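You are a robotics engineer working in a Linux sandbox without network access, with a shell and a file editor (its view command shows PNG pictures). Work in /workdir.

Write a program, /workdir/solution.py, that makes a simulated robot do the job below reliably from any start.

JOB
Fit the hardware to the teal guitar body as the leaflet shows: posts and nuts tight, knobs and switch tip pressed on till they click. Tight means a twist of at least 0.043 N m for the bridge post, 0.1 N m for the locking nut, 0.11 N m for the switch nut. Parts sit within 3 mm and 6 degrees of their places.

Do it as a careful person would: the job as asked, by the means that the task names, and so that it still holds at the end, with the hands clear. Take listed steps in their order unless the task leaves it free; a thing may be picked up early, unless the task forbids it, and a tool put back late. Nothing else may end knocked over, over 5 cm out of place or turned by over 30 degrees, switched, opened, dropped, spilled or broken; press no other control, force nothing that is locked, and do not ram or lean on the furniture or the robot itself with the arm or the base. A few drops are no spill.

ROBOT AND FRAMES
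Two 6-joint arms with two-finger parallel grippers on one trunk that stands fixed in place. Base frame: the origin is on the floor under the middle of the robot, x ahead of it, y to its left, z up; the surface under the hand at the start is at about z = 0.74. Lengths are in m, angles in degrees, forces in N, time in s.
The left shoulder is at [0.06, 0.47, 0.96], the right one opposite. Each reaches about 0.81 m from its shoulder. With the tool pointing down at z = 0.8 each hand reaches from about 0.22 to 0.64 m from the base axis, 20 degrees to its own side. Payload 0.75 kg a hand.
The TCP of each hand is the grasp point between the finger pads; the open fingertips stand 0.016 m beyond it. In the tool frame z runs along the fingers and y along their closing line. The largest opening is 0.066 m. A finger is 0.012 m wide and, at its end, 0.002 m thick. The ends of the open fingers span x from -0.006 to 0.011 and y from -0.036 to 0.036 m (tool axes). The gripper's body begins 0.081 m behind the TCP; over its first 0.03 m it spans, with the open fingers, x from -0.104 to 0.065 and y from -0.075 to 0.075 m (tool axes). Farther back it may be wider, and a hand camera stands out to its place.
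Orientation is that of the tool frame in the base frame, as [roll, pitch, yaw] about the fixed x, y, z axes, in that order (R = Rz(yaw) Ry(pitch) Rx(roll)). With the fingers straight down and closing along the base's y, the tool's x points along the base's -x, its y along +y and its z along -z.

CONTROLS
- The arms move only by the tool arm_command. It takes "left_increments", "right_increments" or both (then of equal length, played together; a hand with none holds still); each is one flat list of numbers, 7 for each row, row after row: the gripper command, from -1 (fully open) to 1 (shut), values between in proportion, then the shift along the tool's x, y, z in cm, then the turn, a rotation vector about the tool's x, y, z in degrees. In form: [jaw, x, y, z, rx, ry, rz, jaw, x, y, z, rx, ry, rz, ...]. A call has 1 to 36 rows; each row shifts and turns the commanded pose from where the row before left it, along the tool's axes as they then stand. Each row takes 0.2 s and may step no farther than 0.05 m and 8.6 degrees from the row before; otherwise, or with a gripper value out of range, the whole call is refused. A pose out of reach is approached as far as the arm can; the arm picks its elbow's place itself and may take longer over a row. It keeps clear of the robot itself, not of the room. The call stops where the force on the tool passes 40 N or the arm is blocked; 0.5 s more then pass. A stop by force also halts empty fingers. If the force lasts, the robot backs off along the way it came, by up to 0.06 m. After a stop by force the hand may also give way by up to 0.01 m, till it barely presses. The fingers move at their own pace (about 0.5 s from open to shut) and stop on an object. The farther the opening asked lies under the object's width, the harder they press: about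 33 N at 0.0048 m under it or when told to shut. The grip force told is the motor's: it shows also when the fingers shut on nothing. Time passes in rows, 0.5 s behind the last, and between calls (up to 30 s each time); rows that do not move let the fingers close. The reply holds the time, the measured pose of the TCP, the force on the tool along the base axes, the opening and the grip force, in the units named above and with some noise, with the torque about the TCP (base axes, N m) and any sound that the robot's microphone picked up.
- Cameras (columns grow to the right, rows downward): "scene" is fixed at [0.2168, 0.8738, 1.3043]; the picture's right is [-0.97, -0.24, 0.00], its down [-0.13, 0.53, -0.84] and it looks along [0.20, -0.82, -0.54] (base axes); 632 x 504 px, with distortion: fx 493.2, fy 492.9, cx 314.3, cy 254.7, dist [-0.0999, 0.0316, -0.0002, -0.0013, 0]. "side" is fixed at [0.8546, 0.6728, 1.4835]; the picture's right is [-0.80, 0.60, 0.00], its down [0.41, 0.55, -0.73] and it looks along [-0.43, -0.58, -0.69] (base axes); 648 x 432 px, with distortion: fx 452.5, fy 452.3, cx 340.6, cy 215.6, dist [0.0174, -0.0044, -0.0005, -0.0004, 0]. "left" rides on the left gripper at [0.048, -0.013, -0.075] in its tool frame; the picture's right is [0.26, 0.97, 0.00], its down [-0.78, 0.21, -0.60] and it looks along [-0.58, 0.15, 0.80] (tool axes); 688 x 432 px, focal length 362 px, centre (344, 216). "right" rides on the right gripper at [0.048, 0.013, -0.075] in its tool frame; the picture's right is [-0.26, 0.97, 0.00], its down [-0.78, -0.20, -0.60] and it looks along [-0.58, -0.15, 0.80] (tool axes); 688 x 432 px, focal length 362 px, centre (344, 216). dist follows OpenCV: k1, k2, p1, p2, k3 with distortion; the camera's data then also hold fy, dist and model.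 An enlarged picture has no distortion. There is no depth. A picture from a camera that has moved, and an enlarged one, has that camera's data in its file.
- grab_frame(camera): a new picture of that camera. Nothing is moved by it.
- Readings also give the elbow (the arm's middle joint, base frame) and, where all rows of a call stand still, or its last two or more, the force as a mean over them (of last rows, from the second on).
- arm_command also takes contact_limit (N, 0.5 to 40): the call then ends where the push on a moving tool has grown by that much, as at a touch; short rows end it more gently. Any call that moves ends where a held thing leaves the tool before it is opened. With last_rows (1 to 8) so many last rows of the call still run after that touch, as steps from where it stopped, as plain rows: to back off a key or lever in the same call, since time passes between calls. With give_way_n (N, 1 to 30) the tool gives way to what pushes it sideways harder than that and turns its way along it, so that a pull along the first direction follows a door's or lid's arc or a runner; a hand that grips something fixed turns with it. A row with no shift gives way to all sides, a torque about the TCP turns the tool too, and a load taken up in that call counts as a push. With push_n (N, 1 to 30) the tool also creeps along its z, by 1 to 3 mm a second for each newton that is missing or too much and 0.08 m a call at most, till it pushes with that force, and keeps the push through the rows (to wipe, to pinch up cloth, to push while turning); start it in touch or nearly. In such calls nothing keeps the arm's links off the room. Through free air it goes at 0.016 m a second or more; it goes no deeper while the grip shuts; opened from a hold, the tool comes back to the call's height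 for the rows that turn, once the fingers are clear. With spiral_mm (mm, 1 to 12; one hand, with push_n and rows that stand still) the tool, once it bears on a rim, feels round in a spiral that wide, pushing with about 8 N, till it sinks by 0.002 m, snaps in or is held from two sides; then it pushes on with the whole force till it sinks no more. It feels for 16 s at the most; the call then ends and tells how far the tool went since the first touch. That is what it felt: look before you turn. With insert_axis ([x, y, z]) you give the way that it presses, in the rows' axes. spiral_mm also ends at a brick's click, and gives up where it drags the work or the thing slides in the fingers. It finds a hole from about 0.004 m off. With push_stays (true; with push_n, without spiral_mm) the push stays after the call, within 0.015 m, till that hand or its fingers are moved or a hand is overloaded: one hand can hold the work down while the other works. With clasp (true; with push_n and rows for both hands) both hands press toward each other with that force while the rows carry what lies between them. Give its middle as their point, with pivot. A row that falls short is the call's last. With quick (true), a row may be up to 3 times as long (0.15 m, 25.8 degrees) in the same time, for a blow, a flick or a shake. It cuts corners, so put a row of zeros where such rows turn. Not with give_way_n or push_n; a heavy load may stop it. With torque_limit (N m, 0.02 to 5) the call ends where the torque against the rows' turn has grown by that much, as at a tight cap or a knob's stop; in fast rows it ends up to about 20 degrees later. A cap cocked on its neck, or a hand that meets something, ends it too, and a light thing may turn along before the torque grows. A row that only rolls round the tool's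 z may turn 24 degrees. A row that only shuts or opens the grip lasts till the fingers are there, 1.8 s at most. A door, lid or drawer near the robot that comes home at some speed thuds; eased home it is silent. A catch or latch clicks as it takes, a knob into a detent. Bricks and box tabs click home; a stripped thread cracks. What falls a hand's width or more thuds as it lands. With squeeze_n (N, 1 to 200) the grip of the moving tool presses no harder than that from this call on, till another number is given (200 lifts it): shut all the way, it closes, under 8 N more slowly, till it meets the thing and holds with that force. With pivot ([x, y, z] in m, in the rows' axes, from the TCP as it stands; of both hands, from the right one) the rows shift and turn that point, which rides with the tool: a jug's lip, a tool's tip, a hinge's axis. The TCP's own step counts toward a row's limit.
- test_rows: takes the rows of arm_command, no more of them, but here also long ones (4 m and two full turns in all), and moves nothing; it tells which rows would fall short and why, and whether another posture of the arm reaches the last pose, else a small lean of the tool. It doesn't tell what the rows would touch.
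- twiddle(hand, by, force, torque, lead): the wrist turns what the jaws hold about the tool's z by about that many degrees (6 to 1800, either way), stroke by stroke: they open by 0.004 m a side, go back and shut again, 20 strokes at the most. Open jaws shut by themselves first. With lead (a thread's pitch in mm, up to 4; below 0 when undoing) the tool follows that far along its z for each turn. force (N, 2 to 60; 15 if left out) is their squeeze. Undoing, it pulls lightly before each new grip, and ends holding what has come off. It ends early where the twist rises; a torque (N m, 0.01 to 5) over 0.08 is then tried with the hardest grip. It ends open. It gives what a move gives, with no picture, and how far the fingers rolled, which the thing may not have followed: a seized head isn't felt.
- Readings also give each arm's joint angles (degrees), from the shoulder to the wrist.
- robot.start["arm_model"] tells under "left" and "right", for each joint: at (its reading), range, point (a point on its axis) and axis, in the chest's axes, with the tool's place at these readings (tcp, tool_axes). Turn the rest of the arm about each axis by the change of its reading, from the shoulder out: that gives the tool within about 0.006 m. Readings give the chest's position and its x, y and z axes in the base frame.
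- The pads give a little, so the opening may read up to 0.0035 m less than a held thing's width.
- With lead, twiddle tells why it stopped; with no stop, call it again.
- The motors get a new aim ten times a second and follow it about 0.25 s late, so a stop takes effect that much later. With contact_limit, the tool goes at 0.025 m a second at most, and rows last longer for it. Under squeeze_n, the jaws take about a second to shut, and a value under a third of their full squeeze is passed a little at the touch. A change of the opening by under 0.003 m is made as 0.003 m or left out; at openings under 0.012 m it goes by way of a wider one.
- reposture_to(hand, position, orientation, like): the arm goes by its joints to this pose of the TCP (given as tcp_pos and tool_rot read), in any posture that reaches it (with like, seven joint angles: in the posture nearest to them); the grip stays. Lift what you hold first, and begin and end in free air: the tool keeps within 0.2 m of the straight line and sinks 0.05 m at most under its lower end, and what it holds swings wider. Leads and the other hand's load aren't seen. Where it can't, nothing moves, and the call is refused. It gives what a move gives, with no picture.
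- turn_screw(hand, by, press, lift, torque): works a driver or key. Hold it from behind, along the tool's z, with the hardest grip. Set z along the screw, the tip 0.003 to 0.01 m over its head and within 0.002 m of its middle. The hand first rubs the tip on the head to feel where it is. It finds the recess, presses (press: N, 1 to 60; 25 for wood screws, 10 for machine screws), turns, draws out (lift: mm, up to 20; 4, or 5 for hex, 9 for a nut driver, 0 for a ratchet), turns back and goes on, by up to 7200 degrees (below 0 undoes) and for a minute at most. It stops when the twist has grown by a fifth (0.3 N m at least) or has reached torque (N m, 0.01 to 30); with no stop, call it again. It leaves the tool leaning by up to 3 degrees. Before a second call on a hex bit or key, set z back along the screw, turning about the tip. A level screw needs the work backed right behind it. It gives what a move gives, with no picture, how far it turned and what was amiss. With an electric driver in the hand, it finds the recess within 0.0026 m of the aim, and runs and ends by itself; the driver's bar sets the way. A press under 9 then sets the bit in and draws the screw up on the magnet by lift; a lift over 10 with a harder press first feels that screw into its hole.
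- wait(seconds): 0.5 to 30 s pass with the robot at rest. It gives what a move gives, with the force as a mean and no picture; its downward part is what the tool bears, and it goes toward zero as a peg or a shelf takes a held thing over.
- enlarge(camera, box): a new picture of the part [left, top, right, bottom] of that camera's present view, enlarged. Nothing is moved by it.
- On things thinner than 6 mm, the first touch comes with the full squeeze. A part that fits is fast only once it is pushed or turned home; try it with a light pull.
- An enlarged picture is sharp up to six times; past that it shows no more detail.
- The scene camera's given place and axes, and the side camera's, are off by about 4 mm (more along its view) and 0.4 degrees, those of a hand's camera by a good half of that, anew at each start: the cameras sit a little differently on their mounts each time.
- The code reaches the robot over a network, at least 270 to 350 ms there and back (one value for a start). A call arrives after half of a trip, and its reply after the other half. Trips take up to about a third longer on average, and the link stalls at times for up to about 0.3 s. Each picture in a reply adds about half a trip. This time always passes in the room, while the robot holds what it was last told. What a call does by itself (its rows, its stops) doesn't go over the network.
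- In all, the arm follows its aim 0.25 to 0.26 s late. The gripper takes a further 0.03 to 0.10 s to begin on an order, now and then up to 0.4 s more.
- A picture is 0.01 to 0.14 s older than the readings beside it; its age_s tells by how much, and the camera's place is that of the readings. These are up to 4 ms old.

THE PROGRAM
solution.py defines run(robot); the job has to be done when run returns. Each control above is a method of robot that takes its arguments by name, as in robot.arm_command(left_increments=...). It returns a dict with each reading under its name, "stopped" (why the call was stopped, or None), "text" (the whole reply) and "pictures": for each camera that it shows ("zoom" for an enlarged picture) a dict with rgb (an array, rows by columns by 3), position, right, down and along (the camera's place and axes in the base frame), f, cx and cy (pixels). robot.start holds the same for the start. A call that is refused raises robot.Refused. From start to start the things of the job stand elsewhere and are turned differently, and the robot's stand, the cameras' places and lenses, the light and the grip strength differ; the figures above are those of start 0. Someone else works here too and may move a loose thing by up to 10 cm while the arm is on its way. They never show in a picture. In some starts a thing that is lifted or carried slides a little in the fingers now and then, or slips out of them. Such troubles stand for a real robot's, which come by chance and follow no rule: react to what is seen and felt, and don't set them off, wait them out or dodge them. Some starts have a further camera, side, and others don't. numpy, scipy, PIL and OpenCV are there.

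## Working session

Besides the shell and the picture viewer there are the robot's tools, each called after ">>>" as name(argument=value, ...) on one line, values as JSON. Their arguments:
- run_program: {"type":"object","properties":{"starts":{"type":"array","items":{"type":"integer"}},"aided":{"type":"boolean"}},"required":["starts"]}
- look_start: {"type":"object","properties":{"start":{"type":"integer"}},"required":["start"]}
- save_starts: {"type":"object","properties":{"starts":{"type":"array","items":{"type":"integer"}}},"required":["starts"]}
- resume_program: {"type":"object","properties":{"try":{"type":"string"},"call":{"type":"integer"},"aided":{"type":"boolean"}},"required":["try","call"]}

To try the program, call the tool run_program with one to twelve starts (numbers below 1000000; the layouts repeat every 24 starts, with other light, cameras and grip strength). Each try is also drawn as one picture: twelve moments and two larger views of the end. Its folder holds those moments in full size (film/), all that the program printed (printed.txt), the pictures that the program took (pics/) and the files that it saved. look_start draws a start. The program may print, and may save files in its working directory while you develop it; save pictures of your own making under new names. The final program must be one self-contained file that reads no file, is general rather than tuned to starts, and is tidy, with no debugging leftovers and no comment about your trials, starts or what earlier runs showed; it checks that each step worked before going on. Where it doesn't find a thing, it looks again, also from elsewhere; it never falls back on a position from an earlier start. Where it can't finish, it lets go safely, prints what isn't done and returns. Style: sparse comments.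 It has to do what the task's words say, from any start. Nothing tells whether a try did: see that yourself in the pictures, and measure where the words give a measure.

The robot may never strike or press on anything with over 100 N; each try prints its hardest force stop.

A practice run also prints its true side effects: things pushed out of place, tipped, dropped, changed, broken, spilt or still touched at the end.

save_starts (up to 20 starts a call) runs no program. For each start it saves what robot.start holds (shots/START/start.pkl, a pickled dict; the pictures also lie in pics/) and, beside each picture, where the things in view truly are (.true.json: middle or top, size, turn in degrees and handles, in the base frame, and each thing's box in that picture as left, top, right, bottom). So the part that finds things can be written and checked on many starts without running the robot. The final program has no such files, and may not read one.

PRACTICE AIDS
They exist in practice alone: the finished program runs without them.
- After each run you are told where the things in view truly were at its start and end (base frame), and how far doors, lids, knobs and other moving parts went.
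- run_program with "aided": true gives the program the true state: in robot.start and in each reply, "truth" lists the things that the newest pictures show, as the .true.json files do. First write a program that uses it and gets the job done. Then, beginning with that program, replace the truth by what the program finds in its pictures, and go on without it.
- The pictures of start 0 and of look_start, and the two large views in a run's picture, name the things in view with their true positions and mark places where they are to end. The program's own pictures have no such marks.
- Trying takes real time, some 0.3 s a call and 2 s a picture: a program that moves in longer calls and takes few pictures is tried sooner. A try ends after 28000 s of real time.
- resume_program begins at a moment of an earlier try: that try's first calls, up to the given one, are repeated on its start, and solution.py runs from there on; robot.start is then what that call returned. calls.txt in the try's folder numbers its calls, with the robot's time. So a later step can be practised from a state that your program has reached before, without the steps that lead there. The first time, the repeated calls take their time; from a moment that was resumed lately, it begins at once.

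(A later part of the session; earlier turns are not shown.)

```bash
cd /workdir && cat src/p7_find.py src/p8_plan.py
```

```text
# ---------------------------------------------------------------- finding the parts

def unexplained(world, chart, on_body):
    """Cells of the bench, or of the body, where nothing is known to lie."""
    outline = world.body @ (BODY_OUTLINE * MM)
    free = chart.inside(outline, -4 * MM) if on_body else ~chart.inside(outline, 0.004)
    for part in world.parts:
        if part.pose is not None:
            free &= ~chart.inside(footprint(part.kind.shape, part.pose), 4 * MM)
    free[:chart.index((world.front - 0.015, 0))[0]] = False
    return free


def find_flat(world, kind, pictures, z):
    """The best match for a flat part that lies at height z."""
    shape = kind.shape
    chart = Chart(z + shape.curves[0][0][2] * MM, 2 * MM, (0.2, -0.8), (0.88, 0.6)).gather(pictures)
    chart.tensor *= unexplained(world, chart, z > world.table + 0.03)[..., None]
    found = [(None, 0.)]
    for pose in chart.seek(Drawn(shape.curves[0]), z, 8, kind.turns):
        views = best_views(pictures, pose.p, 5)
        for shift in (0, -4 * MM, 4 * MM):
            ways = level_freedom(0.004, 0.0004, 3)
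            found.append(fit(views, shape, pose + pose.R[:, 0] * shift, ways, (2, 1.4, 1, 0.7, 0.5), 1.5 * MM)[:2])
        if max(match for _, match in found) > 0.5:
            break
    return max(found, key=lambda f: f[1])


def specks(world, pictures, on_body):
    """Places where something small may lie, the clearest first."""
    chart = Chart(world.body.p[2] + 6 * MM if on_body else world.mat.p[2] + 2 * MM, 1.5 * MM).gather(pictures)
    a, b, c = cv2.split(cv2.GaussianBlur(chart.tensor, (0, 0), 3.3))
    tall = cv2.dilate(cv2.morphologyEx(np.uint8(world.hull > world.table + 0.03), cv2.MORPH_OPEN, disc(5)), disc(3))
    free = unexplained(world, chart, on_body)
    if not on_body:
        free &= (cv2.resize(tall, chart.shape[::-1]) == 0) & ~chart.inside(world.body @ (BODY_OUTLINE * MM), 0.018)
    known = [pose @ (np.array(at) * MM) for pose, things in ((world.mat, MAT_SOLIDS), (world.body, FIXTURES)) for _, at in things]
    found = [chart.point(at) for at in peaks((a + c) / 2 - np.hypot((a - c) / 2, b), 6, 0.1) if free[at]]
    found = [X for X in found if min(norm((X - there)[:2]) for there in known) > 5 * MM]
    return [np.r_[X[:2], world.support(X) + 6 * MM] for X in found]


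def lying(shape, tilt, yaw):
    """The pose of a turned shape with its middle over the origin and its lowest point on the origin's level."""
    R = about(2, rad(yaw)) @ about(1, rad(tilt))
    middle = R @ UP * shape.height / 2
    return Pose((-middle[0], -middle[1], -(shape.corners @ R[2]).min()), R)


def any_way(shift, angle):
    return freedom(*[('shift', way, shift) for way in np.eye(3)], *[('turn', way, angle) for way in np.eye(3)])


def guesses(world, kind, pictures, X, reach):
    """The best poses near X for a small part, by the edges that it would explain, the best first."""
    shape, low = kind.shape, min(world.support(X + 0.022 * heading(a)) for a in range(0, 360, 30))
    high = max(world.support(X + 0.012 * heading(a)) for a in range(0, 360, 30))
    uneven = 0 < high - low < 0.015
    levels = np.linspace(low, high, 6) if uneven else np.unique([low, world.support(X), high])
    steps = np.arange(-reach, reach, 0.6 * MM)
    grid = np.stack(np.meshgrid(X[0] + steps, X[1] + steps, levels), -1).reshape(-1, 3)
    views = []
    for picture in pictures:
        small = picture.shrunk(0.6 * MM / picture.grain(X))
        shifts = np.round(small.project(grid) - small.project(X)).astype(int)
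        r = min(abs(shifts).max(), 48)
        views.append((small, r, tuple(np.clip(shifts + r, 0, 2 * r).T[::-1])))
    found = []
    for tilt in sorted({*kind.rests, *(range(0, 181, 15) if uneven else ())}):
        for yaw in np.linspace(0, 360, 1 + int(22 * np.sin(rad(tilt))), endpoint=False):
            pose, total = lying(shape, tilt, yaw), 0
            for small, r, cells in views:
                _, uv, n = outline_in(small, shape, pose + X, 1.5 * MM)
                total = total + scores(small, uv, n, r)[cells] - 0.25 * len(uv)
            found.append((total.max(), pose + grid[total.argmax()]))
    return sorted(found, key=lambda f: -f[0])


def identify(world, kinds, pictures, X, reach=0.015):
    """For each kind its best pose near X, with the length of the edges that this explains and their match."""
    found = []
    for kind in kinds:
        for _, pose in guesses(world, kind, pictures, X, reach)[:3]:
            middle = pose @ (UP * kind.shape.height / 2)
            pose, match, _ = fit(pictures, kind.shape, pose, any_way(2 * MM, 10), (0.9, 0.6, 0.4, 0.3), MM, middle)
            length = np.mean([p.sees(outline_in(p, kind.shape, pose, MM)[0]).sum() for p in pictures])
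            found.append(((match - 0.4) * length, match, kind, pose))
    return sorted(found, key=lambda f: -f[0])


def missing(world, kind=None):
    held = [arm.held for arm in world.bot.arms]
    return [p for p in world.parts if p.pose is None and p not in held and kind in (None, p.kind)]


def examine(world, spots):
    """Takes a close look at these places and assigns the small parts that show there."""
    kinds = list(dict.fromkeys(part.kind for part in missing(world) if part.kind.round))
    found = [f for X, pictures in zip(spots, close_ups(world, spots, 0.027)) if pictures for f in identify(world, kinds, pictures, X)]
    for length, _, kind, pose in sorted(found, key=lambda f: -f[0]):
        middle = pose @ (UP * kind.shape.height / 2)
        if length > 4 and missing(world, kind) and not taken(world, middle, 0.):
            part = min(missing(world, kind), key=lambda part: 1 if part.last is None else norm(part.middle(part.last) - middle))
            part.pose = pose + UP * max(world.table - (pose @ kind.shape.corners)[:, 2].min(), 0)
            world.clear_away(kind.shape, pose)
    world.build(world.body, world.mat)


def taken(world, X, margin):
    return any(norm(part.middle() - X) < part.kind.shape.radius + margin for part in world.parts if part.pose is not None and part.kind.round)


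def hunt(world, pictures, near=None):
    """Seeks all missing parts in wide pictures."""
    for part in missing(world):
        for z in () if part.kind.round else np.array([14 * MM] * (part.kind is GUARDS) + [0, BODY_DEPTH]) + world.table:
            pose, match = find_flat(world, part.kind, pictures, z)
            if match > 0.4:
                part.pose = pose
                world.clear_away(part.kind.shape, pose)
                if abs(z - world.table - 14 * MM) < MM:
                    world.stand = pose
                break
    world.build(world.body, world.mat)
    small = lambda: sum(part.kind.round for part in missing(world))
    spots = specks(world, pictures, False) + specks(world, pictures, True) if small() else []
    if near is None:
        spots.sort(key=lambda X: not -0.13 < (world.mat.inv @ X)[1] < 0.2 or X[2] > world.table + 0.03)
    else:
        spots = [X for X in spots if norm(X - near) < 0.2]
        spots.sort(key=lambda X: norm(X - near) > 0.12)
    for _ in range(5):
        spots, batch = [X for X in spots if not taken(world, X, 8 * MM)], []
        for X in spots:
            if len(batch) < small() + 2 and all(norm(X - other) > 0.02 for other in batch):
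                batch.append(X)
        if not batch or not small():
            break
        examine(world, batch)
        spots = [X for X in spots if min(norm(X - other) for other in batch) > 0.008]


def confirm(world, part):
    """Looks from three sides whether a part still lies about as it last did."""
    shape, middle = part.kind.shape, part.middle(part.last)
    pictures = close_ups(world, [middle], shape.radius + 0.014)[0]
    pose, match, _ = fit(pictures, shape, part.last, any_way(2 * MM, 4), (2, 1.4, 1, 0.7, 0.5, 0.3), MM, middle)
    if max(match, outline_match(pictures, part.kind, pose)) > 0.45:
        part.pose = pose


def outline_match(pictures, kind, pose):
    return 0. if kind.round else fit(pictures, Drawn(kind.shape.curves[0]), pose, level_freedom(0.2 * MM), (0.3,))[1] - 0.05


def search(world, part):
    """Finds a lost part: where it was last seen, round there, then all over the bench."""
    bot, part.just_seen = world.bot, True
    if part.last is not None:
        X = part.middle(part.last)
        if X[2] < world.support(X) + 0.035:
            confirm(world, part)
        X[2] = world.support(X) + 6 * MM
        if part.pose is None and part.kind.round:
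            examine(world, [X])
        if part.pose is None:
            arm, around = bot.nearer(X), [X + 0.08 * heading(a) for a in range(0, 360, 60)] + [X]
            hunt(world, [arm.look() for _ in visit(arm, around, 0.02, 4, (0.22, 0.3), world.obstacles(), stops=8)], X)
    if part.pose is None:
        for arm in bot.arms:
            travel(arm, PARK, world.obstacles())
        hunt(world, sweep(bot.left) + sweep(bot.right))
    require(part.pose is not None, 'the %s is nowhere to be seen' % part.kind.name)


def take_bearings(world, prior):
    """Calibrates both arms finely on close-ups of the fixtures."""
    marks = [(0, shape, at) for shape, at in FIXTURES] + [(1, shape, at) for shape, at in MAT_MARKS]
    poses, pictures, sightings = (world.body, world.mat), [], []
    targets = [poses[thing] @ (np.array(at) * MM + UP * 5 * MM) for thing, _, at in marks]
    halves = [0.045 if shape is CAVITY else 0.024 for _, shape, _ in marks]
    for arm in world.bot.arms:
        for chosen in visit(arm, targets, halves, 3, (0.12, 0.19), world.obstacles(), 3, 10):
            for k in chosen:
                (thing, shape, at), picture = marks[k], arm.look(targets[k], halves[k])
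                seen = sighting(picture, shape, at, poses[thing])
                if seen:
                    picture.rgb, picture.levels = None, {}
                    pictures.append(picture)
                    sightings.append((thing, *seen))
    require(len(sightings) > 20, 'the fixtures of the body do not show')
    poses, miss = calibrate_finely(world.bot.arms, pictures, sightings, poses, prior)
    require(miss < MM, 'the cameras do not agree')
    world.build(*poses)


def survey(bot):
    for arm in bot.arms:
        arm.reset()
        arm.move([PARK])
    pictures = sweep(bot.left) + sweep(bot.right)
    prior, top = calibrate_roughly(bot.arms, pictures), BENCH + BODY_DEPTH
    things = [(shape, Chart(z, cell).gather(pictures).seek(shape, z, 1)[0]) for shape, z, cell in ((BODY, top, 4 * MM), (MAT, BENCH + MAT_DEPTH, 3 * MM))]
    world = World(bot, *calibrate_on(bot.arms, pictures, things, top, prior, (5, 4, 3, 2, 1.5, 1, 0.7, 0.5)), pictures)
    take_bearings(world, prior)
    counts = {GUARDS: 1, RINGS: 2, PICKUPS: 2, TAILPIECES: 1, BRIDGES: 1, POSTS: 2, SPACERS: 2, NUTS: 2, KNOBS: 4, TIPS: 1}
    world.parts = [Part(kind) for kind, count in counts.items() for _ in range(count)]
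    world.parts += [Part(kind, world.mat @ Pose(np.array(at) * MM)) for kind, (_, at) in zip((WASHERS, SWITCH_NUTS), MAT_MARKS[2:])]
    hunt(world, [picture.arm.place_picture(picture) for picture in pictures])
    return world


# ---------------------------------------------------------------- parts and holds

SPIN = 15
PITCH = MM
LEANS = np.arange(-180, 180, 7.5)


def pad_margin(X):
    """How far points in the tool's frame lie inside the outline of the finger pads."""
    depth = PAD[2] - X[..., 2]
    return np.minimum(depth, np.minimum(X[..., 0] + 1.8 * MM + 0.355 * depth, 8.3 * MM + 0.19 * depth - X[..., 0]))


class Holds:
    """Poses of the hand on a part, each with the width between the fingers and a cost."""

    def __init__(self, *groups):
        hands, widths, costs = zip(*groups)
        self.hands = Pose(np.vstack([h.p for h in hands]), np.vstack([h.R for h in hands]))
        self.widths, self.costs = np.hstack(widths), np.hstack(costs)


def holds_on(rim, band, yaws=(0,), along=(0,), skews=(0,), rolls=(0,), depths=(-2, -0.5, 0.8, 2, 3.2, 4.6, 6.5), floor=-99, extra=0.):
    """Groups of holds on a wall, given by its rim and a band of heights in mm; a number for the rim is a round part's diameter."""
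    low, high = np.array(band) * MM
    if np.ndim(rim):
        (rim, tangents), leans, acrosses, breadth = resample(rim * MM, 2 * MM), LEANS[abs(LEANS) < 50], (3.3,), 9
        normals = np.cross(tangents, UP)
    else:
        normals, leans, acrosses, breadth = np.array([(0, 1., 0), (0, -1, 0)]), LEANS, (0.5, 3.3, 6), 1
        rim = normals * rim / 2 * MM
    wall, normals = np.vstack([level(rim, z) for z in np.linspace(low, high, 7)]), np.tile(normals, (7, 1))
    lean, roll, across, depth = np.array(list(itertools.product(leans, rolls, acrosses, depths)), float).T
    for yaw, skew, x in itertools.product(yaws, skews, along):
        R = hand_axes(yaw + skew, lean, roll)
        hands = Pose(heading(yaw) * x * MM + UP * (low + high) / 2 - apply(R, np.c_[across * MM, 0 * lean, PAD[2] - depth * MM]), R)
        X, facing = (wall - hands.p[:, None]) @ R, R[:, :, 1] @ normals.T
        inside = [np.where(side * facing > 0.5, pad_margin(X), -1) for side in (1, -1)]
        right, left = (np.where(i > 0, side * X[..., 1], -1).max(1) for i, side in zip(inside, (1, -1)))
        hands, width = hands + R[:, :, 1] * (right - left)[:, None] / 2, right + left
        margin = np.minimum(inside[0].max(1), inside[1].max(1))
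        cover = np.clip(np.array(inside) / MM, 0, 1).sum((0, 2)) / (14 * breadth) * min((high - low) / (6 * MM), 1.5)
        cost = np.clip(1 - margin / (4 * MM), 0, 1) + 0.4 * np.clip(1 - cover, 0, 1) + abs(across - 3.3) / 25 + depth / 100
        cost += abs(x) / 60 + abs(skew) / 25 + abs(roll) / 12 + extra
        tips = (hands @ PAD)[:, 2] - abs(R[:, 2, 0]) * 5 * MM - abs(R[:, 2, 1]) * (width / 2 + 3 * MM)
        good = (margin > 1.4 * MM) & (width < WIDE - 5.5 * MM) & (tips > floor * MM)
        yield hands[good], width[good], cost[good]


class Kind:
    """A kind of part, held across its width by a band of its height, both in mm."""

    def __init__(self, name, shape, width, band, squeeze=30, rests=(0,), turns=2, reversible=False, along=(0,), others=()):
        self.name, self.shape, self.width, self.squeeze, self.rests, self.turns = name, shape, width * MM, squeeze, rests, turns
        self.round = isinstance(shape, Turned)
        self.spins = Pose(R=about(2, -rad(np.arange(0, 360, SPIN if self.round else 360 / turns))))
        self.sides = [Pose()] + [Pose(UP * shape.height, about(1, np.pi))] * reversible
        self.wall, self.others = (width if self.round else shape.curves[0], band, (0, 180) if turns == 1 else (0,), along), others
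        self.holds = Holds(*holds_on(*self.wall))

    def awkward_holds(self):
        """Slanting holds and holds on other walls, for a flat part that lies crosswise at the edge of reach."""
        depths = np.arange(-2, 9, 1.)
        slanting = holds_on(*self.wall, (-25, -17, -9, 0, 9, 17, 25), (-18, -12, -6, 0, 6, 12, 18), depths, -7.3)
        return Holds(*slanting, *[group for other in self.others for group in holds_on(depths=depths, **other)])


POSTS = Kind('bridge post', POST, 15.8, (8, 12), rests=(56, 90, 125))
SPACERS = Kind('spacer', SPACER, 14, (0, 8), 25, (0, 90), reversible=True)
NUTS = Kind('locking nut', NUT, 15.8, (0, 8.8), 40, (0, 90, 180))
KNOBS = Kind('knob', KNOB, 24.8, (0, 10.4), rests=(0, 90, 180))
TIPS = Kind('switch tip', TIP, 9.4, (0, 13), rests=(0, 90, 180))
WASHERS = Kind('switch washer', WASHER, 34, (0, 1.8), 12, reversible=True)
SWITCH_NUTS = Kind('switch nut', SWITCH_NUT, 19, (0, 6), 40, (0, 90), reversible=True)
TAILPIECES = Kind('tailpiece', TAILPIECE, 18, (0, 11), along=(-24, -12, 0, 12, 24),
                  others=[dict(rim=oblong(0, 0, 0, 58, 15, 2), band=(11, 15), yaws=(90,), skews=(-8, 0, 8), floor=11.2, extra=4)])
BRIDGES = Kind('bridge', BRIDGE, 13.7, (0, 9), along=(-20, -10, 0, 10, 20))
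PICKUPS = Kind('pickup', PICKUP, 38, (14, 25), along=(-12, 0, 12))
RINGS = Kind('pickup ring', RING, 46, (0, 8), along=(-24, -12, 0, 12, 24),
             others=[dict(rim=oblong(39.9, 0, 0, 9.2, 46, 0.5), band=(0, 8), yaws=(90, 270), along=(-3,), skews=(-9, 0, 9))])
GUARDS = Kind('finger guard', GUARD, 43, (0, 3), 20, turns=1, along=(-24, -12, 0, 12, 24))


class Part:
    """pose is where it lies, if known; grip is its pose in the tool's frame, and pinch its point between the pads."""

    def __init__(self, kind, pose=None):
        self.kind, self.pose, self.last = kind, pose, None
        self.grip, self.pinch, self.width, self.askew = None, None, kind.width, False
        self.fitted, self.just_seen, self.turned, self.moved = False, False, None, 0

    def middle(self, pose=None):
        return (pose or self.pose) @ (UP * self.kind.shape.height / 2)

    def lose(self):
        self.last, self.pose, self.turned = self.pose, None, None

    def hold(self, cost=0.):
        return self.grip.inv[None], self.width, cost


class Place:
    """Where a part goes, with marks of (shape, pose) to aim by.

    Above that, in mm, it meets its guide at entry, is free of it at clear, and has to be pressed or screwed from start."""

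    def __init__(self, pose, entry=0., marks=(), finish=None, start=0., twist=0., clear=0., cost=0.):
        self.pose, self.marks, self.finish, self.twist, self.cost = pose, marks, finish, twist, cost
        self.entry, self.start, self.clear = entry * MM, start * MM, max(entry, clear) * MM


def squared(kind, pose):
    """The same pose of a round part, spun so that its y axis is level."""
    if not kind.round:
        return pose
    return Pose(pose.p, about(2, rad(bearing(pose.axis))) @ about(1, rad(angle_between(pose.axis, UP))))


def stances(kind, pose):
    """All poses in which a part looks the same, in the order of a clockwise turn."""
    found = [squared(kind, pose @ side) @ kind.spins for side in kind.sides]
    return Pose(np.vstack([f[:].p for f in found]), np.vstack([f.R for f in found]))


def finger_gap(obstacles, heights, tools, opening, points=FINGERTIP):
    aside = tools.R[..., 1] * np.reshape(opening, (-1, 1)) / 2
    return np.minimum(*[obstacles.gap(heights, tools + side * aside, points * MM * (1, side, 1)) for side in (-1, 1)])


def rate(arm, obstacles, kind, pose, holds, drop=0.3 * MM):
    """For each stance of a part and each hold, a cost that is endless where it can't be done, and the joint angles.

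    The fingertips may keep the hand up by drop."""
    tools = stances(kind, pose)[:, None] @ holds.hands
    q, lean, slant = arm.solve(tools), angle_between(tools.axis, -UP), deg(np.arcsin(np.clip(abs(tools.R[..., 2, 1]), 0, 1)))
    room, cost = arm.room(q), np.full(lean.shape, np.inf)
    able = (room > 3) & (q[..., 2] > rad(32)) & (lean < 54) & (slant < 32) & (abs(q[..., 3]) < rad(100))
    for i in np.array_split(np.argwhere(able), 1 + able.sum() // 500) if able.any() else ():
        i = tuple(i.T)
        tips = np.minimum(*[finger_gap(obstacles, obstacles.close, tools[i], holds.widths[i[1]] + more) for more in (0, 5 * MM)])
        if tips.max() <= -drop:
            continue
        i, tips = tuple(k[tips > -drop] for k in i), tips[tips > -drop]
        opening = holds.widths[i[1]] + 5 * MM
        hand = np.minimum(obstacles.gap(obstacles.wide, tools[i], HAND), finger_gap(obstacles, obstacles.wide, tools[i], opening, FINGER[8:]))
        snug = finger_gap(obstacles, obstacles.near, tools[i], opening + 2 * MM) < 0.5 * MM
        cost[i] = np.where(hand > 3 * MM, 0.4 * snug + np.clip(1 - tips / (2 * MM), 0, 2) ** 2 + 0.5 * np.clip(1 - hand / 0.012, 0, 1), np.inf)
    strain = np.clip(1.25 - room / 12, 0, 1) + np.clip(1 - (deg(q[..., 2]) - 32) / 25, 0, 1) + np.clip(1 - deg(q[..., 4]) / 35, 0, 1)
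    return cost + 0.5 * strain + 0.4 * (lean / 50) ** 2 + slant / 60 + 0.03 * q[..., 5] ** 2, q


def arcs(cost, q):
    """How many degrees a held round part can be turned clockwise from each stance."""
    cost, q = cost.reshape(-1, 360 // SPIN, cost.shape[-1]), q.reshape(-1, 360 // SPIN, *q.shape[1:])
    link = np.isfinite(cost + np.roll(cost, -1, 1)) & (abs(q - np.roll(q, -1, 1)).max(-1) < rad(35))
    return SPIN * np.cumprod([np.roll(link, -k, 1) for k in range(20)], 0).sum(0).reshape(-1, cost.shape[-1])


def rate_place(arm, obstacles, kind, place, holds):
    """Like rate, with the cost of what has to be done at the place."""
    pose = place.pose + UP * (place.start if place.finish == 'screw' else 0.6 * MM)
    cost, q = rate(arm, obstacles, kind, pose, holds, 0.3 * MM if place.finish else 2 * MM)
    lean = angle_between((stances(kind, place.pose)[:, None] @ holds.hands).axis, -UP)
    if place.finish == 'screw':
        arc = arcs(cost, q)
        cost = np.where(arc >= 75, 0.3 * cost + 100 / np.maximum(arc, 1), np.inf)
    return cost + (lean / (33 if place.finish else 60)) ** 2 * (place.entry > 0) + place.cost


def free_spots(world, obstacles, shape, pose, spare):
    """Points of the bench and the body with flat room for a shape in this attitude."""
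    chart = Chart(0, 4 * MM)
    outline = np.round(footprint(shape, Pose(R=pose.R) + pose.p * (1, 1, 0))[:, ::-1] / chart.cell).astype(np.int32) + 25
    room = cv2.dilate(cv2.fillConvexPoly(np.zeros((51, 51), np.uint8), outline, 1), disc(spare / chart.cell))
    high, low = cv2.dilate(obstacles.near[::4, ::4], room), cv2.erode(world.floor[::4, ::4], room)
    cells = np.argwhere((high - low < MM) & (low > world.table - MM))
    return np.c_[chart.point(cells)[:, :2], low[tuple(cells.T)]]


def stagings(world, obstacles, part, X, tilts, rng):
    """Places where a part can be set down to be taken anew: within easy reach near X, and between the arms."""
    kind, places = part.kind, []
    for tilt in tilts:
        ways = [(yaw, 0.024) for yaw in range(0, 360, 45)] if tilt else [(0, spare) for spare in (0.016, 0.01, 0.004)]
        for yaw, spare in ways if kind.round else [(yaw, 0.008) for yaw in np.arange(0, 360 / kind.turns, 22.5)]:
            pose = lying(kind.shape, tilt, yaw) if kind.round else Pose(R=about(2, rad(yaw)))
            spots = free_spots(world, obstacles, kind.shape, pose, spare)
            far = np.array([norm((spots - arm.shoulder)[:, :2], axis=1) for arm in world.bot.arms])
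            luck = 0.03 * norm(spots[:, :2] - rng.uniform((0.3, -0.3), (0.6, 0.3)), axis=1) / 0.1
            for badness in (abs(far.min(0) - 0.43) + 0.5 * norm(spots - X, axis=1), far.max(0)) if len(spots) else ():
                places.append(Place(pose + spots[(badness + luck).argmin()], cost=0.3 * bool(tilt) + 0.001 / spare))
    return places


def cheapest_way(world, part, here, seat, holds, first, rng):
    """For each arm and hold, at the cost first, the cheapest next place and the cost of all the way from there to the seat."""
    kind, obstacles = part.kind, world.obstacles(part)
    sockets = [Place(pose + UP * 2 * MM, 8, [(SOCKET, pose)]) for pose in (world.mat @ Pose(np.array(at) * MM) for at in SOCKETS)
               if kind is POSTS and all(p is part or p.pose is None or norm((p.middle() - pose.p)[:2]) > 0.02 for p in world.parts)]
    places, puts = [], []
    for hops, tilts in enumerate((None, [t for t in kind.rests if t < 60], [t for t in kind.rests if t == 90])):
        more = stagings(world, obstacles, part, here.p, tilts, rng) + sockets * (hops == 1) if hops else [seat]
        places += more
        puts += [[rate_place(arm, obstacles, kind, place, holds).min(0) for arm in world.bot.arms] for place in more]
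        values = np.r_[0, np.full(len(places) - 1, np.inf)]
        for _ in range(3):
            onward = (np.array(puts) + values[:, None, None]).min(0)
            values[1:] = 1 + (np.array(puts)[1:] + holds.costs + onward).min((1, 2), initial=np.inf)
        totals = np.array(puts) + values[:, None, None] + first
        if totals.min() < 2.2 + 2.3 * hops:
            break
    return np.array(places)[totals.argmin(0)], totals.min(0)


def plan_take(world, part, seat, rng, daring):
    """The best way to take a part up: an arm, the part's stance, the hand's pose on it and the width there."""
    kind, obstacles, arms = part.kind, world.obstacles(part), world.bot.arms
    for awkward in (False,) if kind.round else (False, True):
        holds = kind.awkward_holds() if awkward else kind.holds
        takes = np.array([rate(arm, obstacles, kind, part.pose, holds)[0] for arm in arms])
        totals = takes.min(1) + holds.costs + daring * rng.random(len(holds.costs))
        if not awkward and np.isfinite(totals).any():
            totals = cheapest_way(world, part, part.pose, seat, holds, totals, rng)[1]
        if np.isfinite(totals).any():
            a, g = np.unravel_index(totals.argmin(), totals.shape)
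            return arms[a], stances(kind, part.pose)[takes[a, :, g].argmin()], holds.hands[g], holds.widths[g]


def plan_place(world, arm, seat, rng):
    """Where the held part is to go next."""
    part, usual = arm.held, arm.held.kind.holds
    holds = Holds(part.hold(9), (usual.hands, usual.widths, usual.costs))
    first = np.where(np.outer([other is arm for other in world.bot.arms], np.arange(len(holds.costs)) == 0), 0, np.inf)
    places, totals = cheapest_way(world, part, arm.tool() @ part.grip, seat, holds, first, rng)
    if np.isfinite(totals).any():
        return places.flat[totals.argmin()]
```

```bash
cd /workdir && cat src/p9_skills.py src/pA_job.py
```

```text
# ---------------------------------------------------------------- taking up

def descent(tool):
    """Straight down, but along the fingers' faces."""
    return unit(tool.R[:, 1] * tool.R[2, 1] - UP)


def lowest_fingertip(tool, opening):
    return min((tool @ corners)[:, 2].min() for corners in both_fingers(blade(0), opening))


def clearance(part, tool):
    """How far the hand has to back off to have its fingertips above a part."""
    return max((part.pose @ part.kind.shape.corners)[:, 2].max() - lowest_fingertip(tool, part.width), 0) + 2 * MM


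def roomy_opening(obstacles, width, tools):
    """The widest opening that the fingers have room for in all these poses, with a margin."""
    snug = min(finger_gap(obstacles, obstacles.close, tools, width).min() - 0.3 * MM, 0.5 * MM)
    for gap in (7 * MM, 5.5 * MM, 4 * MM):
        if finger_gap(obstacles, obstacles.near, tools, width + 2 * gap).min() > snug:
            return min(width + 2 * gap, WIDE)
    return width + 5.5 * MM


def home(arm, point, goal, way, gate, tolerance):
    """Brings a point of the tool along way to goal, having it on line by the time that it is gate short of it."""
    for step in range(16):
        miss = goal - arm.tool() @ point
        left, aside = miss @ way, miss - way * (miss @ way)
        slack = max(1, step / 5)
        lined_up = norm(aside) < tolerance * slack or gate > 0 and left < gate - 2.5 * MM
        if left < 0.7 * MM * slack and lined_up:
            return
        ahead = min(left, left / 2 + 2 * MM, 7 * MM) if lined_up else min(left - gate, (left - gate) / 2 + 1.5 * MM, 7 * MM)
        arm.nudge(point, aside + way * ahead, way, give=1.5 * MM / slack ** 2)
        if arm.strain() @ way > 2.5 * MM and (goal - arm.tool() @ point) @ way < 2 * MM:
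            return
        require(arm.strain() @ way < 6 * MM, 'something is in the way')
    raise Trouble('the hand did not get there')


def set_yaw(arm, pose, tolerance):
    line(arm, pose)
    for _ in range(3):
        if abs(rotvec(pose.R @ arm.tool().R.T)[2]) > rad(tolerance):
            line(arm, pose)


def spot(arm, part, reach=0.008):
    """Looks for a part where it should lie; gives its pose and the match."""
    shape, found = part.kind.shape, []
    picture = arm.look(part.middle(), shape.radius + 0.012)
    for model in [shape] + ([] if part.kind.round else [Drawn(shape.curves[0])]):
        for pose in (part.pose, slide(picture, model, part.pose, reach, max(0.45 * MM, shape.radius / 70))[1]):
            pose, match, _ = fit([picture], model, pose, level_freedom(4 * MM, 0.3 * MM, 6), (1, 0.7, 0.5, 0.3, 0.2), pivot=part.middle(pose))
            found.append((pose, match - 0.15 * (model is not shape) - 10 * norm(pose.p - part.pose.p)))
    return max(found, key=lambda f: f[1])


def holding(arm, part):
    return min(part.width, part.kind.width) - 5 * MM < arm.opening < part.width + 3 * MM


def centred(part, grip, share=1.):
    """A part's pose in the tool's frame once the fingers have centred it, and by that share squared it up."""
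    y, k = np.array([0, 1., 0]), abs(grip.R[1, :2]).argmax()
    if part.kind.round:
        pinch, facing = part.middle(grip), unit(y - grip.axis * grip.axis[1])
    else:
        pinch, facing = grip @ part.pinch, grip.R[:, k] * np.sign(grip.R[1, k])
    return grip.turned(turn(share * np.cross(facing, y)), pinch) + -y * pinch[1]


def check_load(arm):
    """Measures how the part sits between the fingers."""
    part, shape = arm.held, arm.held.kind.shape
    require(holding(arm, part), 'the %s is not in the hand' % part.kind.name)
    picture = arm.look(part.middle(arm.tool() @ part.grip), shape.radius + 0.008, at_load=True)
    (x, y, z), pivot, loose = picture.tool.R.T, picture.tool @ (PAD - UP * 3 * MM), 5 if part.askew else 1
    ways = freedom(('shift', x, 2 * MM), ('shift', y, 0.3 * MM * loose), ('shift', z, 1.5 * MM),
                   ('turn', x, 0.8 * loose), ('turn', y, 4), ('turn', z, 0.4 * loose))
    slacks = (2, 1.4) * part.askew + (1, 0.7, 0.5, 0.3, 0.2)
    expected = [picture.tool @ centred(part, part.grip, share) for share in ((0, 0.35, 0.7, 1) if part.askew else (1,))]
    found = [fit([picture], shape, pose, ways, slacks, pivot=pivot)[:2] for pose in expected]
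    for swing in (0, -12, 12, -25, 25, -45, 45) if max(match for _, match in found) < 0.55 else ():
        pose = expected[0].turned(turn(y * rad(swing)), pivot)
        moved, ray = slide(picture, shape, pose, 0.008)[1].p - pose.p, unit(pose.p - picture.pose.p)
        pose, match, _ = fit([picture], shape, pose + (moved - y * (moved @ y) - ray * (moved @ ray)), ways, slacks, pivot=pivot)
        found.append((pose, match - abs(swing) / 400 - 0.03))
    pose, match = max(found, key=lambda f: f[1])
    part.grip = picture.tool.inv @ (pose if match > 0.33 else expected[0])
    return match


def pick(world, part, arm, stance, hand, width):
    part.pose, part.width, part.pinch = stance, width, hand @ PAD
    part.askew = bool(part.kind is GUARDS or abs(hand.R[:2, 1]).max() < 0.999)
    goal = stance @ hand
    way, gate = descent(goal), clearance(part, goal)
    travel(arm, arm.solve(goal + way * -(gate + 0.02)), world.obstacles(), roomy_opening(world.obstacles(part), width, goal[None]))
    pose, match = spot(arm, part)
    if match > 0.33 and norm(part.middle(pose) - part.middle()) < 5 * MM:
        part.pose, goal = pose, pose @ hand
    elif not part.just_seen:
        part.lose()
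        raise Trouble('the %s is not where it was' % part.kind.name)
    part.just_seen = False
    try:
        set_yaw(arm, goal + way * -(gate + 6 * MM), 3)
        home(arm, PAD, goal @ PAD, way, gate, 1.2 * MM)
        arm.grip(0., squeeze_n=part.kind.squeeze)
        require(holding(arm, part), 'the fingers missed the %s' % part.kind.name)
        arm.held, part.grip = part, centred(part, arm.tool().inv @ part.pose, not part.askew)
    finally:
        part.lose()
    line(arm, arm.tool() + UP * 0.03, 0)
    check_load(arm)


# ---------------------------------------------------------------- setting down

def let_go(arm, obstacles):
    if norm(arm.strain()) > 2 * MM:
        arm.relax()
    part, tool = arm.held, arm.tool()
    arm.grip(roomy_opening(obstacles, part.width, tool[None]))
    arm.held, part.pose = None, tool @ part.grip


def back_off(arm, part):
    tool = arm.tool()
    line(arm, tool + descent(tool) * -(clearance(part, tool) + 0.018), 0, 4 * MM)


def aim_by(world, arm, place, goal):
    """Goes to where the place's marks show past the load; gives by how much they stand off where they were thought to be."""
    obstacles = world.obstacles()
    X = np.vstack([(pose @ shape.edges(UP, 2 * MM)[0])[::2] for shape, pose in place.marks] or [place.pose.p])
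    steps = np.arange(-60, 61, 10) * MM
    shifts = np.array(list(itertools.product(steps, steps, place.clear + np.array([12, 22, 35, 55]) * MM)))
    shifts = shifts[arm.room(arm.solve(goal + shifts)) > 2]
    require(len(shifts), 'the place is out of reach')
    poses = Pose(goal.p + shifts, np.tile(goal.R, (len(shifts), 1, 1)))
    shown = in_view(arm, poses, X, 2 * MM).mean(1) * bool(place.marks)
    cramped = np.clip(0.008 - obstacles.hand_gap(poses, arm.opening, arm.load()), 0, 1)
    travel(arm, arm.solve(poses[(norm(shifts, axis=1) + 20 * cramped - 0.15 * np.minimum(shown, 0.9)).argmin()]), obstacles)
    offsets = []
    for shape, pose in place.marks:
        points = pose @ shape.edges(UP, MM)[0]
        picture = arm.look(points.mean(0), norm(points - points.mean(0), axis=1).max() + 0.008)
        fits = [fit([picture], shape, start, level_freedom(3 * MM, 0.2 * MM)) for start in (pose, slide(picture, shape, pose, 3 * MM)[1])]
        found, match, shown = max(fits, key=lambda f: f[1] - 30 * norm(f[0].p - pose.p))
        if match > 0.45 and shown > 0.4 and norm(found.p - pose.p) < 3.5 * MM:
            offsets.append((found.p - pose.p) * (1, 1, 0))
    return np.mean(offsets, 0) if offsets else np.zeros(3)


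def sink(arm, point, goal, guided=0.):
    """Lowers a point of the tool toward goal till it meets something; from the height guided above goal on it follows its guide."""
    for step in range(20):
        miss, load = goal - arm.tool() @ point, -arm.strain()[2]
        if miss[2] > -0.4 * MM or load > MM * (1 if arm.force[2] > 5 else 2):
            break
        down = min(-miss[2] + 0.3 * MM, 2.5 * MM if step < 2 or load > MM else 5 * MM)
        arm.nudge(point, miss * (1, 1, 0) * (load < MM and -miss[2] > guided) - UP * down, -UP, 0)


def bear(arm, point, R, force):
    """Pushes straight down with a point of the tool, giving way to the sides and keeping the tool's axes at R."""
    pose = Pose(arm.tool() @ point - R @ point - UP * MM * np.sign(force), R)
    require(not arm.move([arm.solve(pose)], push=force)['stopped'], 'the hand was stopped')


def settle(arm, point, goal, R):
    """Lets the load find its way down a guide under a light push; returns how far above goal it stays."""
    miss, idle = arm.tool() @ point - goal, 0
    while miss[2] > 0.8 * MM and norm(miss[:2]) < 4 * MM and idle < 2:
        bear(arm, point, R, 2 + 2.5 * idle)
        before, miss = miss, arm.tool() @ point - goal
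        idle = idle + 1 if before[2] - miss[2] < 0.6 * MM else 0
    return miss[2]


def stir(arm, point, goal):
    """Circles the hand about the wrist while its load bears on a rim; returns whether the load then dropped."""
    rest, start, wrist = arm.aim, arm.tool() @ point, arm.skeleton(arm.aim)[1]
    aim, centre, here = arm.forward(rest), np.zeros(3), start
    lever = aim @ point - wrist
    for half in range(8):
        angles = 180 * half + np.arange(30, 181, 30.)
        shifts = centre + heading(angles) * (2 + angles[:, None] / 200) * MM
        poses = aim.turned(turn(np.cross(lever, shifts) / (lever @ lever) + np.outer(np.sin(rad(0.7 * angles)), UP * rad(1))), wrist)
        require(not arm.play(arm.inverse(poses + (aim @ point + shifts - poses @ point)))['stopped'], 'the hand was stopped')
        before, here = here, arm.tool() @ point
        centre += (goal - (before + here) / 2) * (0.7, 0.7, 0)
        if here[2] < start[2] - 1.3 * MM or norm((here - goal)[:2]) > 3 * MM:
            break
    arm.play([arm.inverse(aim + (here - start) * (1, 1, 0))] * 2)
    return (arm.tool() @ point)[2] < start[2] - MM


def put(world, arm, place, rng):
    """Sets the held part on its place, or on its guide as far as it slides; the fingers stay shut."""
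    part, kind, obstacles = arm.held, arm.held.kind, world.obstacles()
    cost = rate_place(arm, obstacles, kind, place, Holds(part.hold()))[:, 0]
    require(np.isfinite(cost.min()), 'the %s cannot be set down as it is held' % kind.name)
    stance, grip = stances(kind, place.pose)[cost.argmin()], part.grip
    for attempt in range(4):
        offset = aim_by(world, arm, place, stance @ part.grip.inv)
        check_load(arm)
        require(norm(part.middle(part.grip) - part.middle(grip)) < 3 * MM and angle_between(part.grip.axis, grip.axis) < 7,
                'the %s has shifted in the fingers' % kind.name)
        goal = (stance + offset + heading(rng.uniform(0, 360)) * attempt * 0.3 * MM) @ part.grip.inv
        point = goal.inv @ (place.pose.p + (goal @ part.grip).p - stance.p)
        bottom = goal @ point
        set_yaw(arm, goal + UP * (place.clear + 9 * MM), 3 if kind.round or not place.entry else 0.6)
        if place.clear > place.entry:
            home(arm, point, bottom + UP * (place.clear + 2 * MM), -UP, 0, 1.5 * MM)
        home(arm, point, bottom + UP * (place.entry + 1.5 * MM), -UP, 0, 0.55 * MM if place.entry else 2 * MM)
        if not place.entry:
            sink(arm, point, bottom - UP * MM)
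            return offset
        fingers = -finger_gap(obstacles, obstacles.close, goal[None], part.width)[0]
        low = place.start - 1.5 * MM if place.finish else max(fingers, 0)
        sink(arm, point, bottom + UP * low, place.entry - low - 2 * MM)
        left = settle(arm, point, bottom + UP * low, goal.R)
        for _ in range(2):
            if left > 2.5 * MM and place.finish != 'screw' and stir(arm, point, bottom):
                left = settle(arm, point, bottom + UP * low, goal.R)
            else:
                break
        if left < 2.5 * MM and norm((arm.tool() @ point - bottom)[:2]) < 3.5 * MM:
            return offset
        lift_off(arm, place)
    raise Trouble('the %s does not go onto its place' % kind.name)


def lift_off(arm, place):
    """Draws the held part straight up off its guide."""
    arm.relax()
    lowest = (arm.tool() @ arm.load()[0])[:, 2].min()
    line(arm, arm.tool() + UP * max(place.pose.p[2] + place.clear + 0.012 - lowest, 5 * MM), 0, 4 * MM)


def lay_down(world, arm):
    """Lays the held part down just as it is held, on the nearest free spot."""
    part, obstacles, tool = arm.held, world.obstacles(), arm.tool()
    pose = tool @ part.grip
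    lowest = min((tool @ arm.load()[0])[:, 2].min(), lowest_fingertip(tool, part.width + 8 * MM))
    shifts = free_spots(world, obstacles, part.kind.shape, Pose(R=pose.R), 0.016) - (*pose.p[:2], lowest - MM)
    tools = Pose(tool.p + shifts, np.tile(tool.R, (len(shifts), 1, 1)))
    badness = norm(shifts, axis=1) + (arm.room(arm.solve(tools)) < 8) + (obstacles.gap(obstacles.wide, tools, HAND) < 5 * MM)
    goal = tools[badness.argmin()]
    travel(arm, arm.solve(goal + UP * 0.02), obstacles)
    sink(arm, PAD, goal @ PAD)
    let_go(arm, obstacles)
    back_off(arm, part)
    part.lose()


# ---------------------------------------------------------------- pressing and screwing

def press(arm, seat, clicks):
    """Pushes the held part down till more than so many clicks have been heard; returns whether they have."""
    point, R = arm.held.grip.p, arm.tool().R
    for force in np.arange(6, 27, 2.5):
        if arm.bot.clicks == clicks and (arm.tool() @ point)[2] > seat.pose.p[2] - 3 * MM:
            bear(arm, point, R, force)
    arm.relax()
    return arm.bot.clicks > clicks


def revolve(arm, tool, axis, angles, rise=0., push=0.):
    """Swings the hand through the pose tool turned clockwise by each angle round the upright through the point axis."""
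    poses = tool.turned(about(2, -rad(angles)), axis) + np.outer(rise - PITCH * angles / 360, UP)
    require(not arm.move(arm.solve(poses), push=push)['stopped'], 'the hand was stopped')


def start_thread(world, arm, axis):
    """Turns the held part under a push; if the thread then holds it against a pull, returns the angle."""
    obstacles, qs = world.obstacles(), arm.solve(arm.tool().turned(about(2, -rad(np.arange(5, 300, 5))), axis))
    gaps = finger_gap(obstacles, obstacles.close, arm.tool(qs), arm.held.width)
    arc = 5 * np.cumprod((arm.room(qs) > 1) & (gaps > -MM)).sum()
    revolve(arm, arm.tool(), axis, np.arange(0, arc + 1, 7.5), -0.5 * MM, 3)
    before = arm.tool()
    bear(arm, PAD, before.R, -3)
    caught = arm.tool().p[2] - before.p[2] < 2.2 * MM
    arm.relax()
    return arc if caught else None


def best_stroke(world, part, pose):
    """The arm, the hand's pose relative to the part's place and the angle for the longest sound stroke."""
    obstacles, kind, holds, found = world.obstacles(part), part.kind, part.kind.holds, []
    for arm in world.bot.arms:
        cost, q = rate(arm, obstacles, kind, pose, holds)
        cost, arc = cost[:360 // SPIN], arcs(cost, q)[:360 // SPIN]
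        lean = angle_between(holds.hands.axis, -UP)
        badness = np.where(arc > 0, 250 / np.maximum(arc, 1) + holds.costs + 0.3 * cost + (lean / 40) ** 2, np.inf)
        spin, g = np.unravel_index(badness.argmin(), badness.shape)
        found.append((badness[spin, g], arm, (squared(kind, pose) @ kind.spins[spin] @ holds.hands[g]) + -pose.p, arc[spin, g]))
    badness, *stroke = min(found, key=lambda f: f[0])
    require(np.isfinite(badness), 'the %s cannot be turned' % kind.name)
    return stroke


def screw(world, part, seat):
    """Turns a part down its thread, stroke by stroke, till the twist has again and again stood well over what is asked."""
    axis, due = np.r_[part.pose.p[:2], seat.pose.p[2]], 360 * seat.start / PITCH
    arm, hand, arc = best_stroke(world, part, Pose(axis))
    opening = roomy_opening(world.obstacles(part), part.width, (hand + axis).turned(about(2, -rad(np.arange(0, arc, 7.5))), axis) + UP * 4 * MM)
    way, gate = descent(hand), clearance(part, hand + part.pose.p)
    travel(arm, arm.solve(hand + (part.pose.p - way * (gate + 0.015))), world.obstacles(), opening)
    idle, peaks, misses = [0.06], 0, 0
    while True:
        part.pose = Pose(axis + UP * max(seat.start - PITCH * part.turned / 360, 0))
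        home(arm, PAD, hand @ PAD + part.pose.p, way, gate, 1.3 * MM)
        arm.grip(0., squeeze_n=part.kind.squeeze)
        tool, done, gate = arm.tool(), 0, 0
        core = tool.inv @ part.middle()
        while done < arc and peaks < 3 and holding(arm, part) and norm((arm.tool() @ core - axis)[:2]) < 4.5 * MM:
            piece = min(arc - done, 100, max(20, due - 220 - part.turned))
            revolve(arm, tool, axis, done + np.linspace(0, piece, 2 + int(piece / 8))[1:])
            done, part.turned = done + piece, part.turned + piece
            if part.turned < due - 200:
                idle.append(arm.torque[2])
            else:
                peaks += holding(arm, part) and arm.torque[2] > max(np.median(idle), 0.05) + max(0.8 * seat.twist, 0.07)
        arm.grip(opening)
        misses = 0 if done else misses + 1
        if peaks >= 3 or misses > 2 or part.turned > due + 3 * 360:
            break
        revolve(arm, hand + part.pose.p, axis, np.r_[done, np.arange(done, 0, -7.5), 0], 4 * MM)
    back_off(arm, part)
    part.pose = Pose(axis)
    if misses > 2 or not shows_at(arm, part):
        part.lose()
    require(peaks >= 3, 'the %s does not get tight' % part.kind.name)
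    part.fitted = True


def shows_at(arm, part):
    """Whether a part shows in the pose that it should have; takes the pose that it shows in."""
    pose, match = spot(arm, part, 0.005)
    if match > 0.36:
        part.pose = pose
    return match > 0.36


# ---------------------------------------------------------------- the job

def seats(world):
    """Each kind with its place on the body, in the order of the leaflet."""
    def at(place, z=0., yaw=0.):
        return world.body @ Pose((np.array(place) + (0, 0, z)) * MM, about(2, rad(yaw)))

    for place in BUSHINGS:
        yield POSTS, Place(at(place, -5), 8, [(BUSHING, at(place))], 'screw', 4.5, 0.043)
    for place in STUDS:
        yield SPACERS, Place(at(place), 25, [(STUD, at(place))])
    yield TAILPIECES, Place(at(np.mean(STUDS, 0), 8), 17, [(Above(STUD, 9), at(place)) for place in STUDS])
    for place in STUDS:
        yield NUTS, Place(at(place, 19), 6, [(Above(STUD, 20), at(place))], 'screw', 5, 0.1)
    yield BRIDGES, Place(at(np.mean(BUSHINGS, 0), 7), 10, [(Above(POST, 10), at(place, -5)) for place in BUSHINGS])
    for place in CAVITIES:
        yield PICKUPS, Place(at(place, -11), 11, [(CAVITY, at(place))])
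    for pose in [part.pose for part in world.parts if part.kind is PICKUPS]:
        yield RINGS, Place(pose + UP * 11 * MM, 15, [(PICKUP, pose)])
    yield GUARDS, Place(at(np.mean(GUARD_PINS, 0), 8, -90), 7.2, [(GUARD_PIN, at(place)) for place in GUARD_PINS])
    for place in SWITCHES:
        yield WASHERS, Place(at(place), 7, [(SWITCH, at(place))], clear=21)
        yield SWITCH_NUTS, Place(at(place, 1.8), 5.2, [(Above(SWITCH, 3), at(place))], 'screw', 4.7, 0.11, clear=19.2)
    for place in POTS:
        yield KNOBS, Place(at(place, 3), 10, [(POT, at(place))], 'press', 3)
    for place in SWITCHES:
        yield TIPS, Place(at(place, 13), 8, [(Group((SWITCH, (0, 0, 0)), *[(SWITCH_NUT, (0, 0, 1.8))] * any(p.fitted for p in world.parts if p.kind is SWITCH_NUTS)), at(place))], 'press', 5.8)


def sits(part, pose):
    """Whether a part lies in this pose."""
    poses = stances(part.kind, pose)
    turns = deg(norm(rotvec(poses.R @ part.pose.R.T), axis=1))
    tilts = angle_between(poses.axis, part.pose.axis) if part.kind.round else turns
    return ((tilts < 4) & (norm(poses.p - part.pose.p, axis=1) < 2 * MM)).any()


def set_down(world, arm, place, rng):
    """Puts the held part on a place, presses it home or starts it on its thread, lets go and looks at it."""
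    part, clicks = arm.held, world.bot.clicks
    pose = place.pose + put(world, arm, place, rng)
    if place.finish == 'screw':
        part.turned = start_thread(world, arm, pose.p)
    if place.finish == 'press':
        part.fitted = press(arm, place, clicks)
    if place.finish and not part.fitted and part.turned is None:
        lift_off(arm, place)
        raise Trouble('the %s did not catch' % part.kind.name)
    let_go(arm, world.obstacles())
    poses = stances(part.kind, pose + UP * place.start * (place.finish == 'screw'))
    part.pose = poses[norm(rotvec(poses.R @ part.pose.R.T), axis=1).argmin()]
    back_off(arm, part)
    if place.finish == 'screw':
        part.pose = pose + UP * place.start
    elif not shows_at(arm, part) and not part.fitted:
        part.lose()


def advance(world, kind, seat, rng, daring):
    """Takes one step toward having a part of this kind on its seat; returns whether one is there."""
    parts = [part for part in world.parts if part.kind is kind and not part.fitted]
    for arm in world.bot.arms:
        if arm.held:
            part, place = arm.held, plan_place(world, arm, seat, rng)
            if place is None:
                lay_down(world, arm)
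            else:
                set_down(world, arm, place, rng)
            return part.fitted
    for part in sorted(parts, key=lambda part: (part.turned is None, part.moved == 0, part.pose is None)):
        if part.pose is None:
            search(world, part)
        if part.turned is not None:
            screw(world, part, seat)
        elif not seat.finish and sits(part, seat.pose):
            part.fitted = True
        else:
            take = plan_take(world, part, seat, rng, daring)
            if take is None:
                continue
            part.moved += 1
            pick(world, part, *take)
        return part.fitted
    for part in parts:
        part.lose()
    raise Trouble('there is no way to take the %s' % kind.name)


def fit_part(world, kind, seat, rng):
    """Brings a part of this kind to its seat, by as many moves as it takes."""
    failures = 0
    for _ in range(45):
        try:
            if advance(world, kind, seat, rng, 0.1 * failures):
                return
        except Trouble as trouble:
            failures += 1
            print('%s; trying again' % trouble)
            recover(world)
            if failures > 11:
                break
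    raise Trouble('the %s is not fitted' % kind.name)


def recover(world):
    """Takes stock of the hands and lifts them clear."""
    for arm in world.bot.arms:
        if abs(arm.q - PARK).max() > 0.1:
            arm.reset()
            if arm.held and not holding(arm, arm.held):
                arm.held.last, arm.held = arm.tool() @ arm.held.grip, None
            if not arm.held:
                arm.grip(min(arm.opening + 8 * MM, WIDE))
            arm.move(arm.solve(arm.tool() + np.outer(np.arange(1, 9), UP * 4 * MM)).clip(arm.LOW, arm.HIGH))


def withdraw(world):
    """Lays down what is still held and takes both hands clear."""
    for arm in world.bot.arms * 2:
        try:
            if arm.held:
                lay_down(world, arm)
            if abs(arm.q - PARK).max() > 0.1:
                travel(arm, PARK, world.obstacles())
        except Trouble:
            recover(world)


def run(robot):
    bot, rng, world = Bot(robot), np.random.default_rng(0), None
    for _ in range(2):
        try:
            world = world or survey(bot)
        except Trouble as trouble:
            print(trouble)
    if world is None:
        print('Not done: nothing is fitted.')
        return
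    try:
        for kind, seat in seats(world):
            fit_part(world, kind, seat, rng)
        print('All parts are fitted.')
    except Trouble as trouble:
        print('Not done: %s. Left over: %s.' % (trouble, ', '.join(part.kind.name for part in world.parts if not part.fitted)))
    withdraw(world)
```

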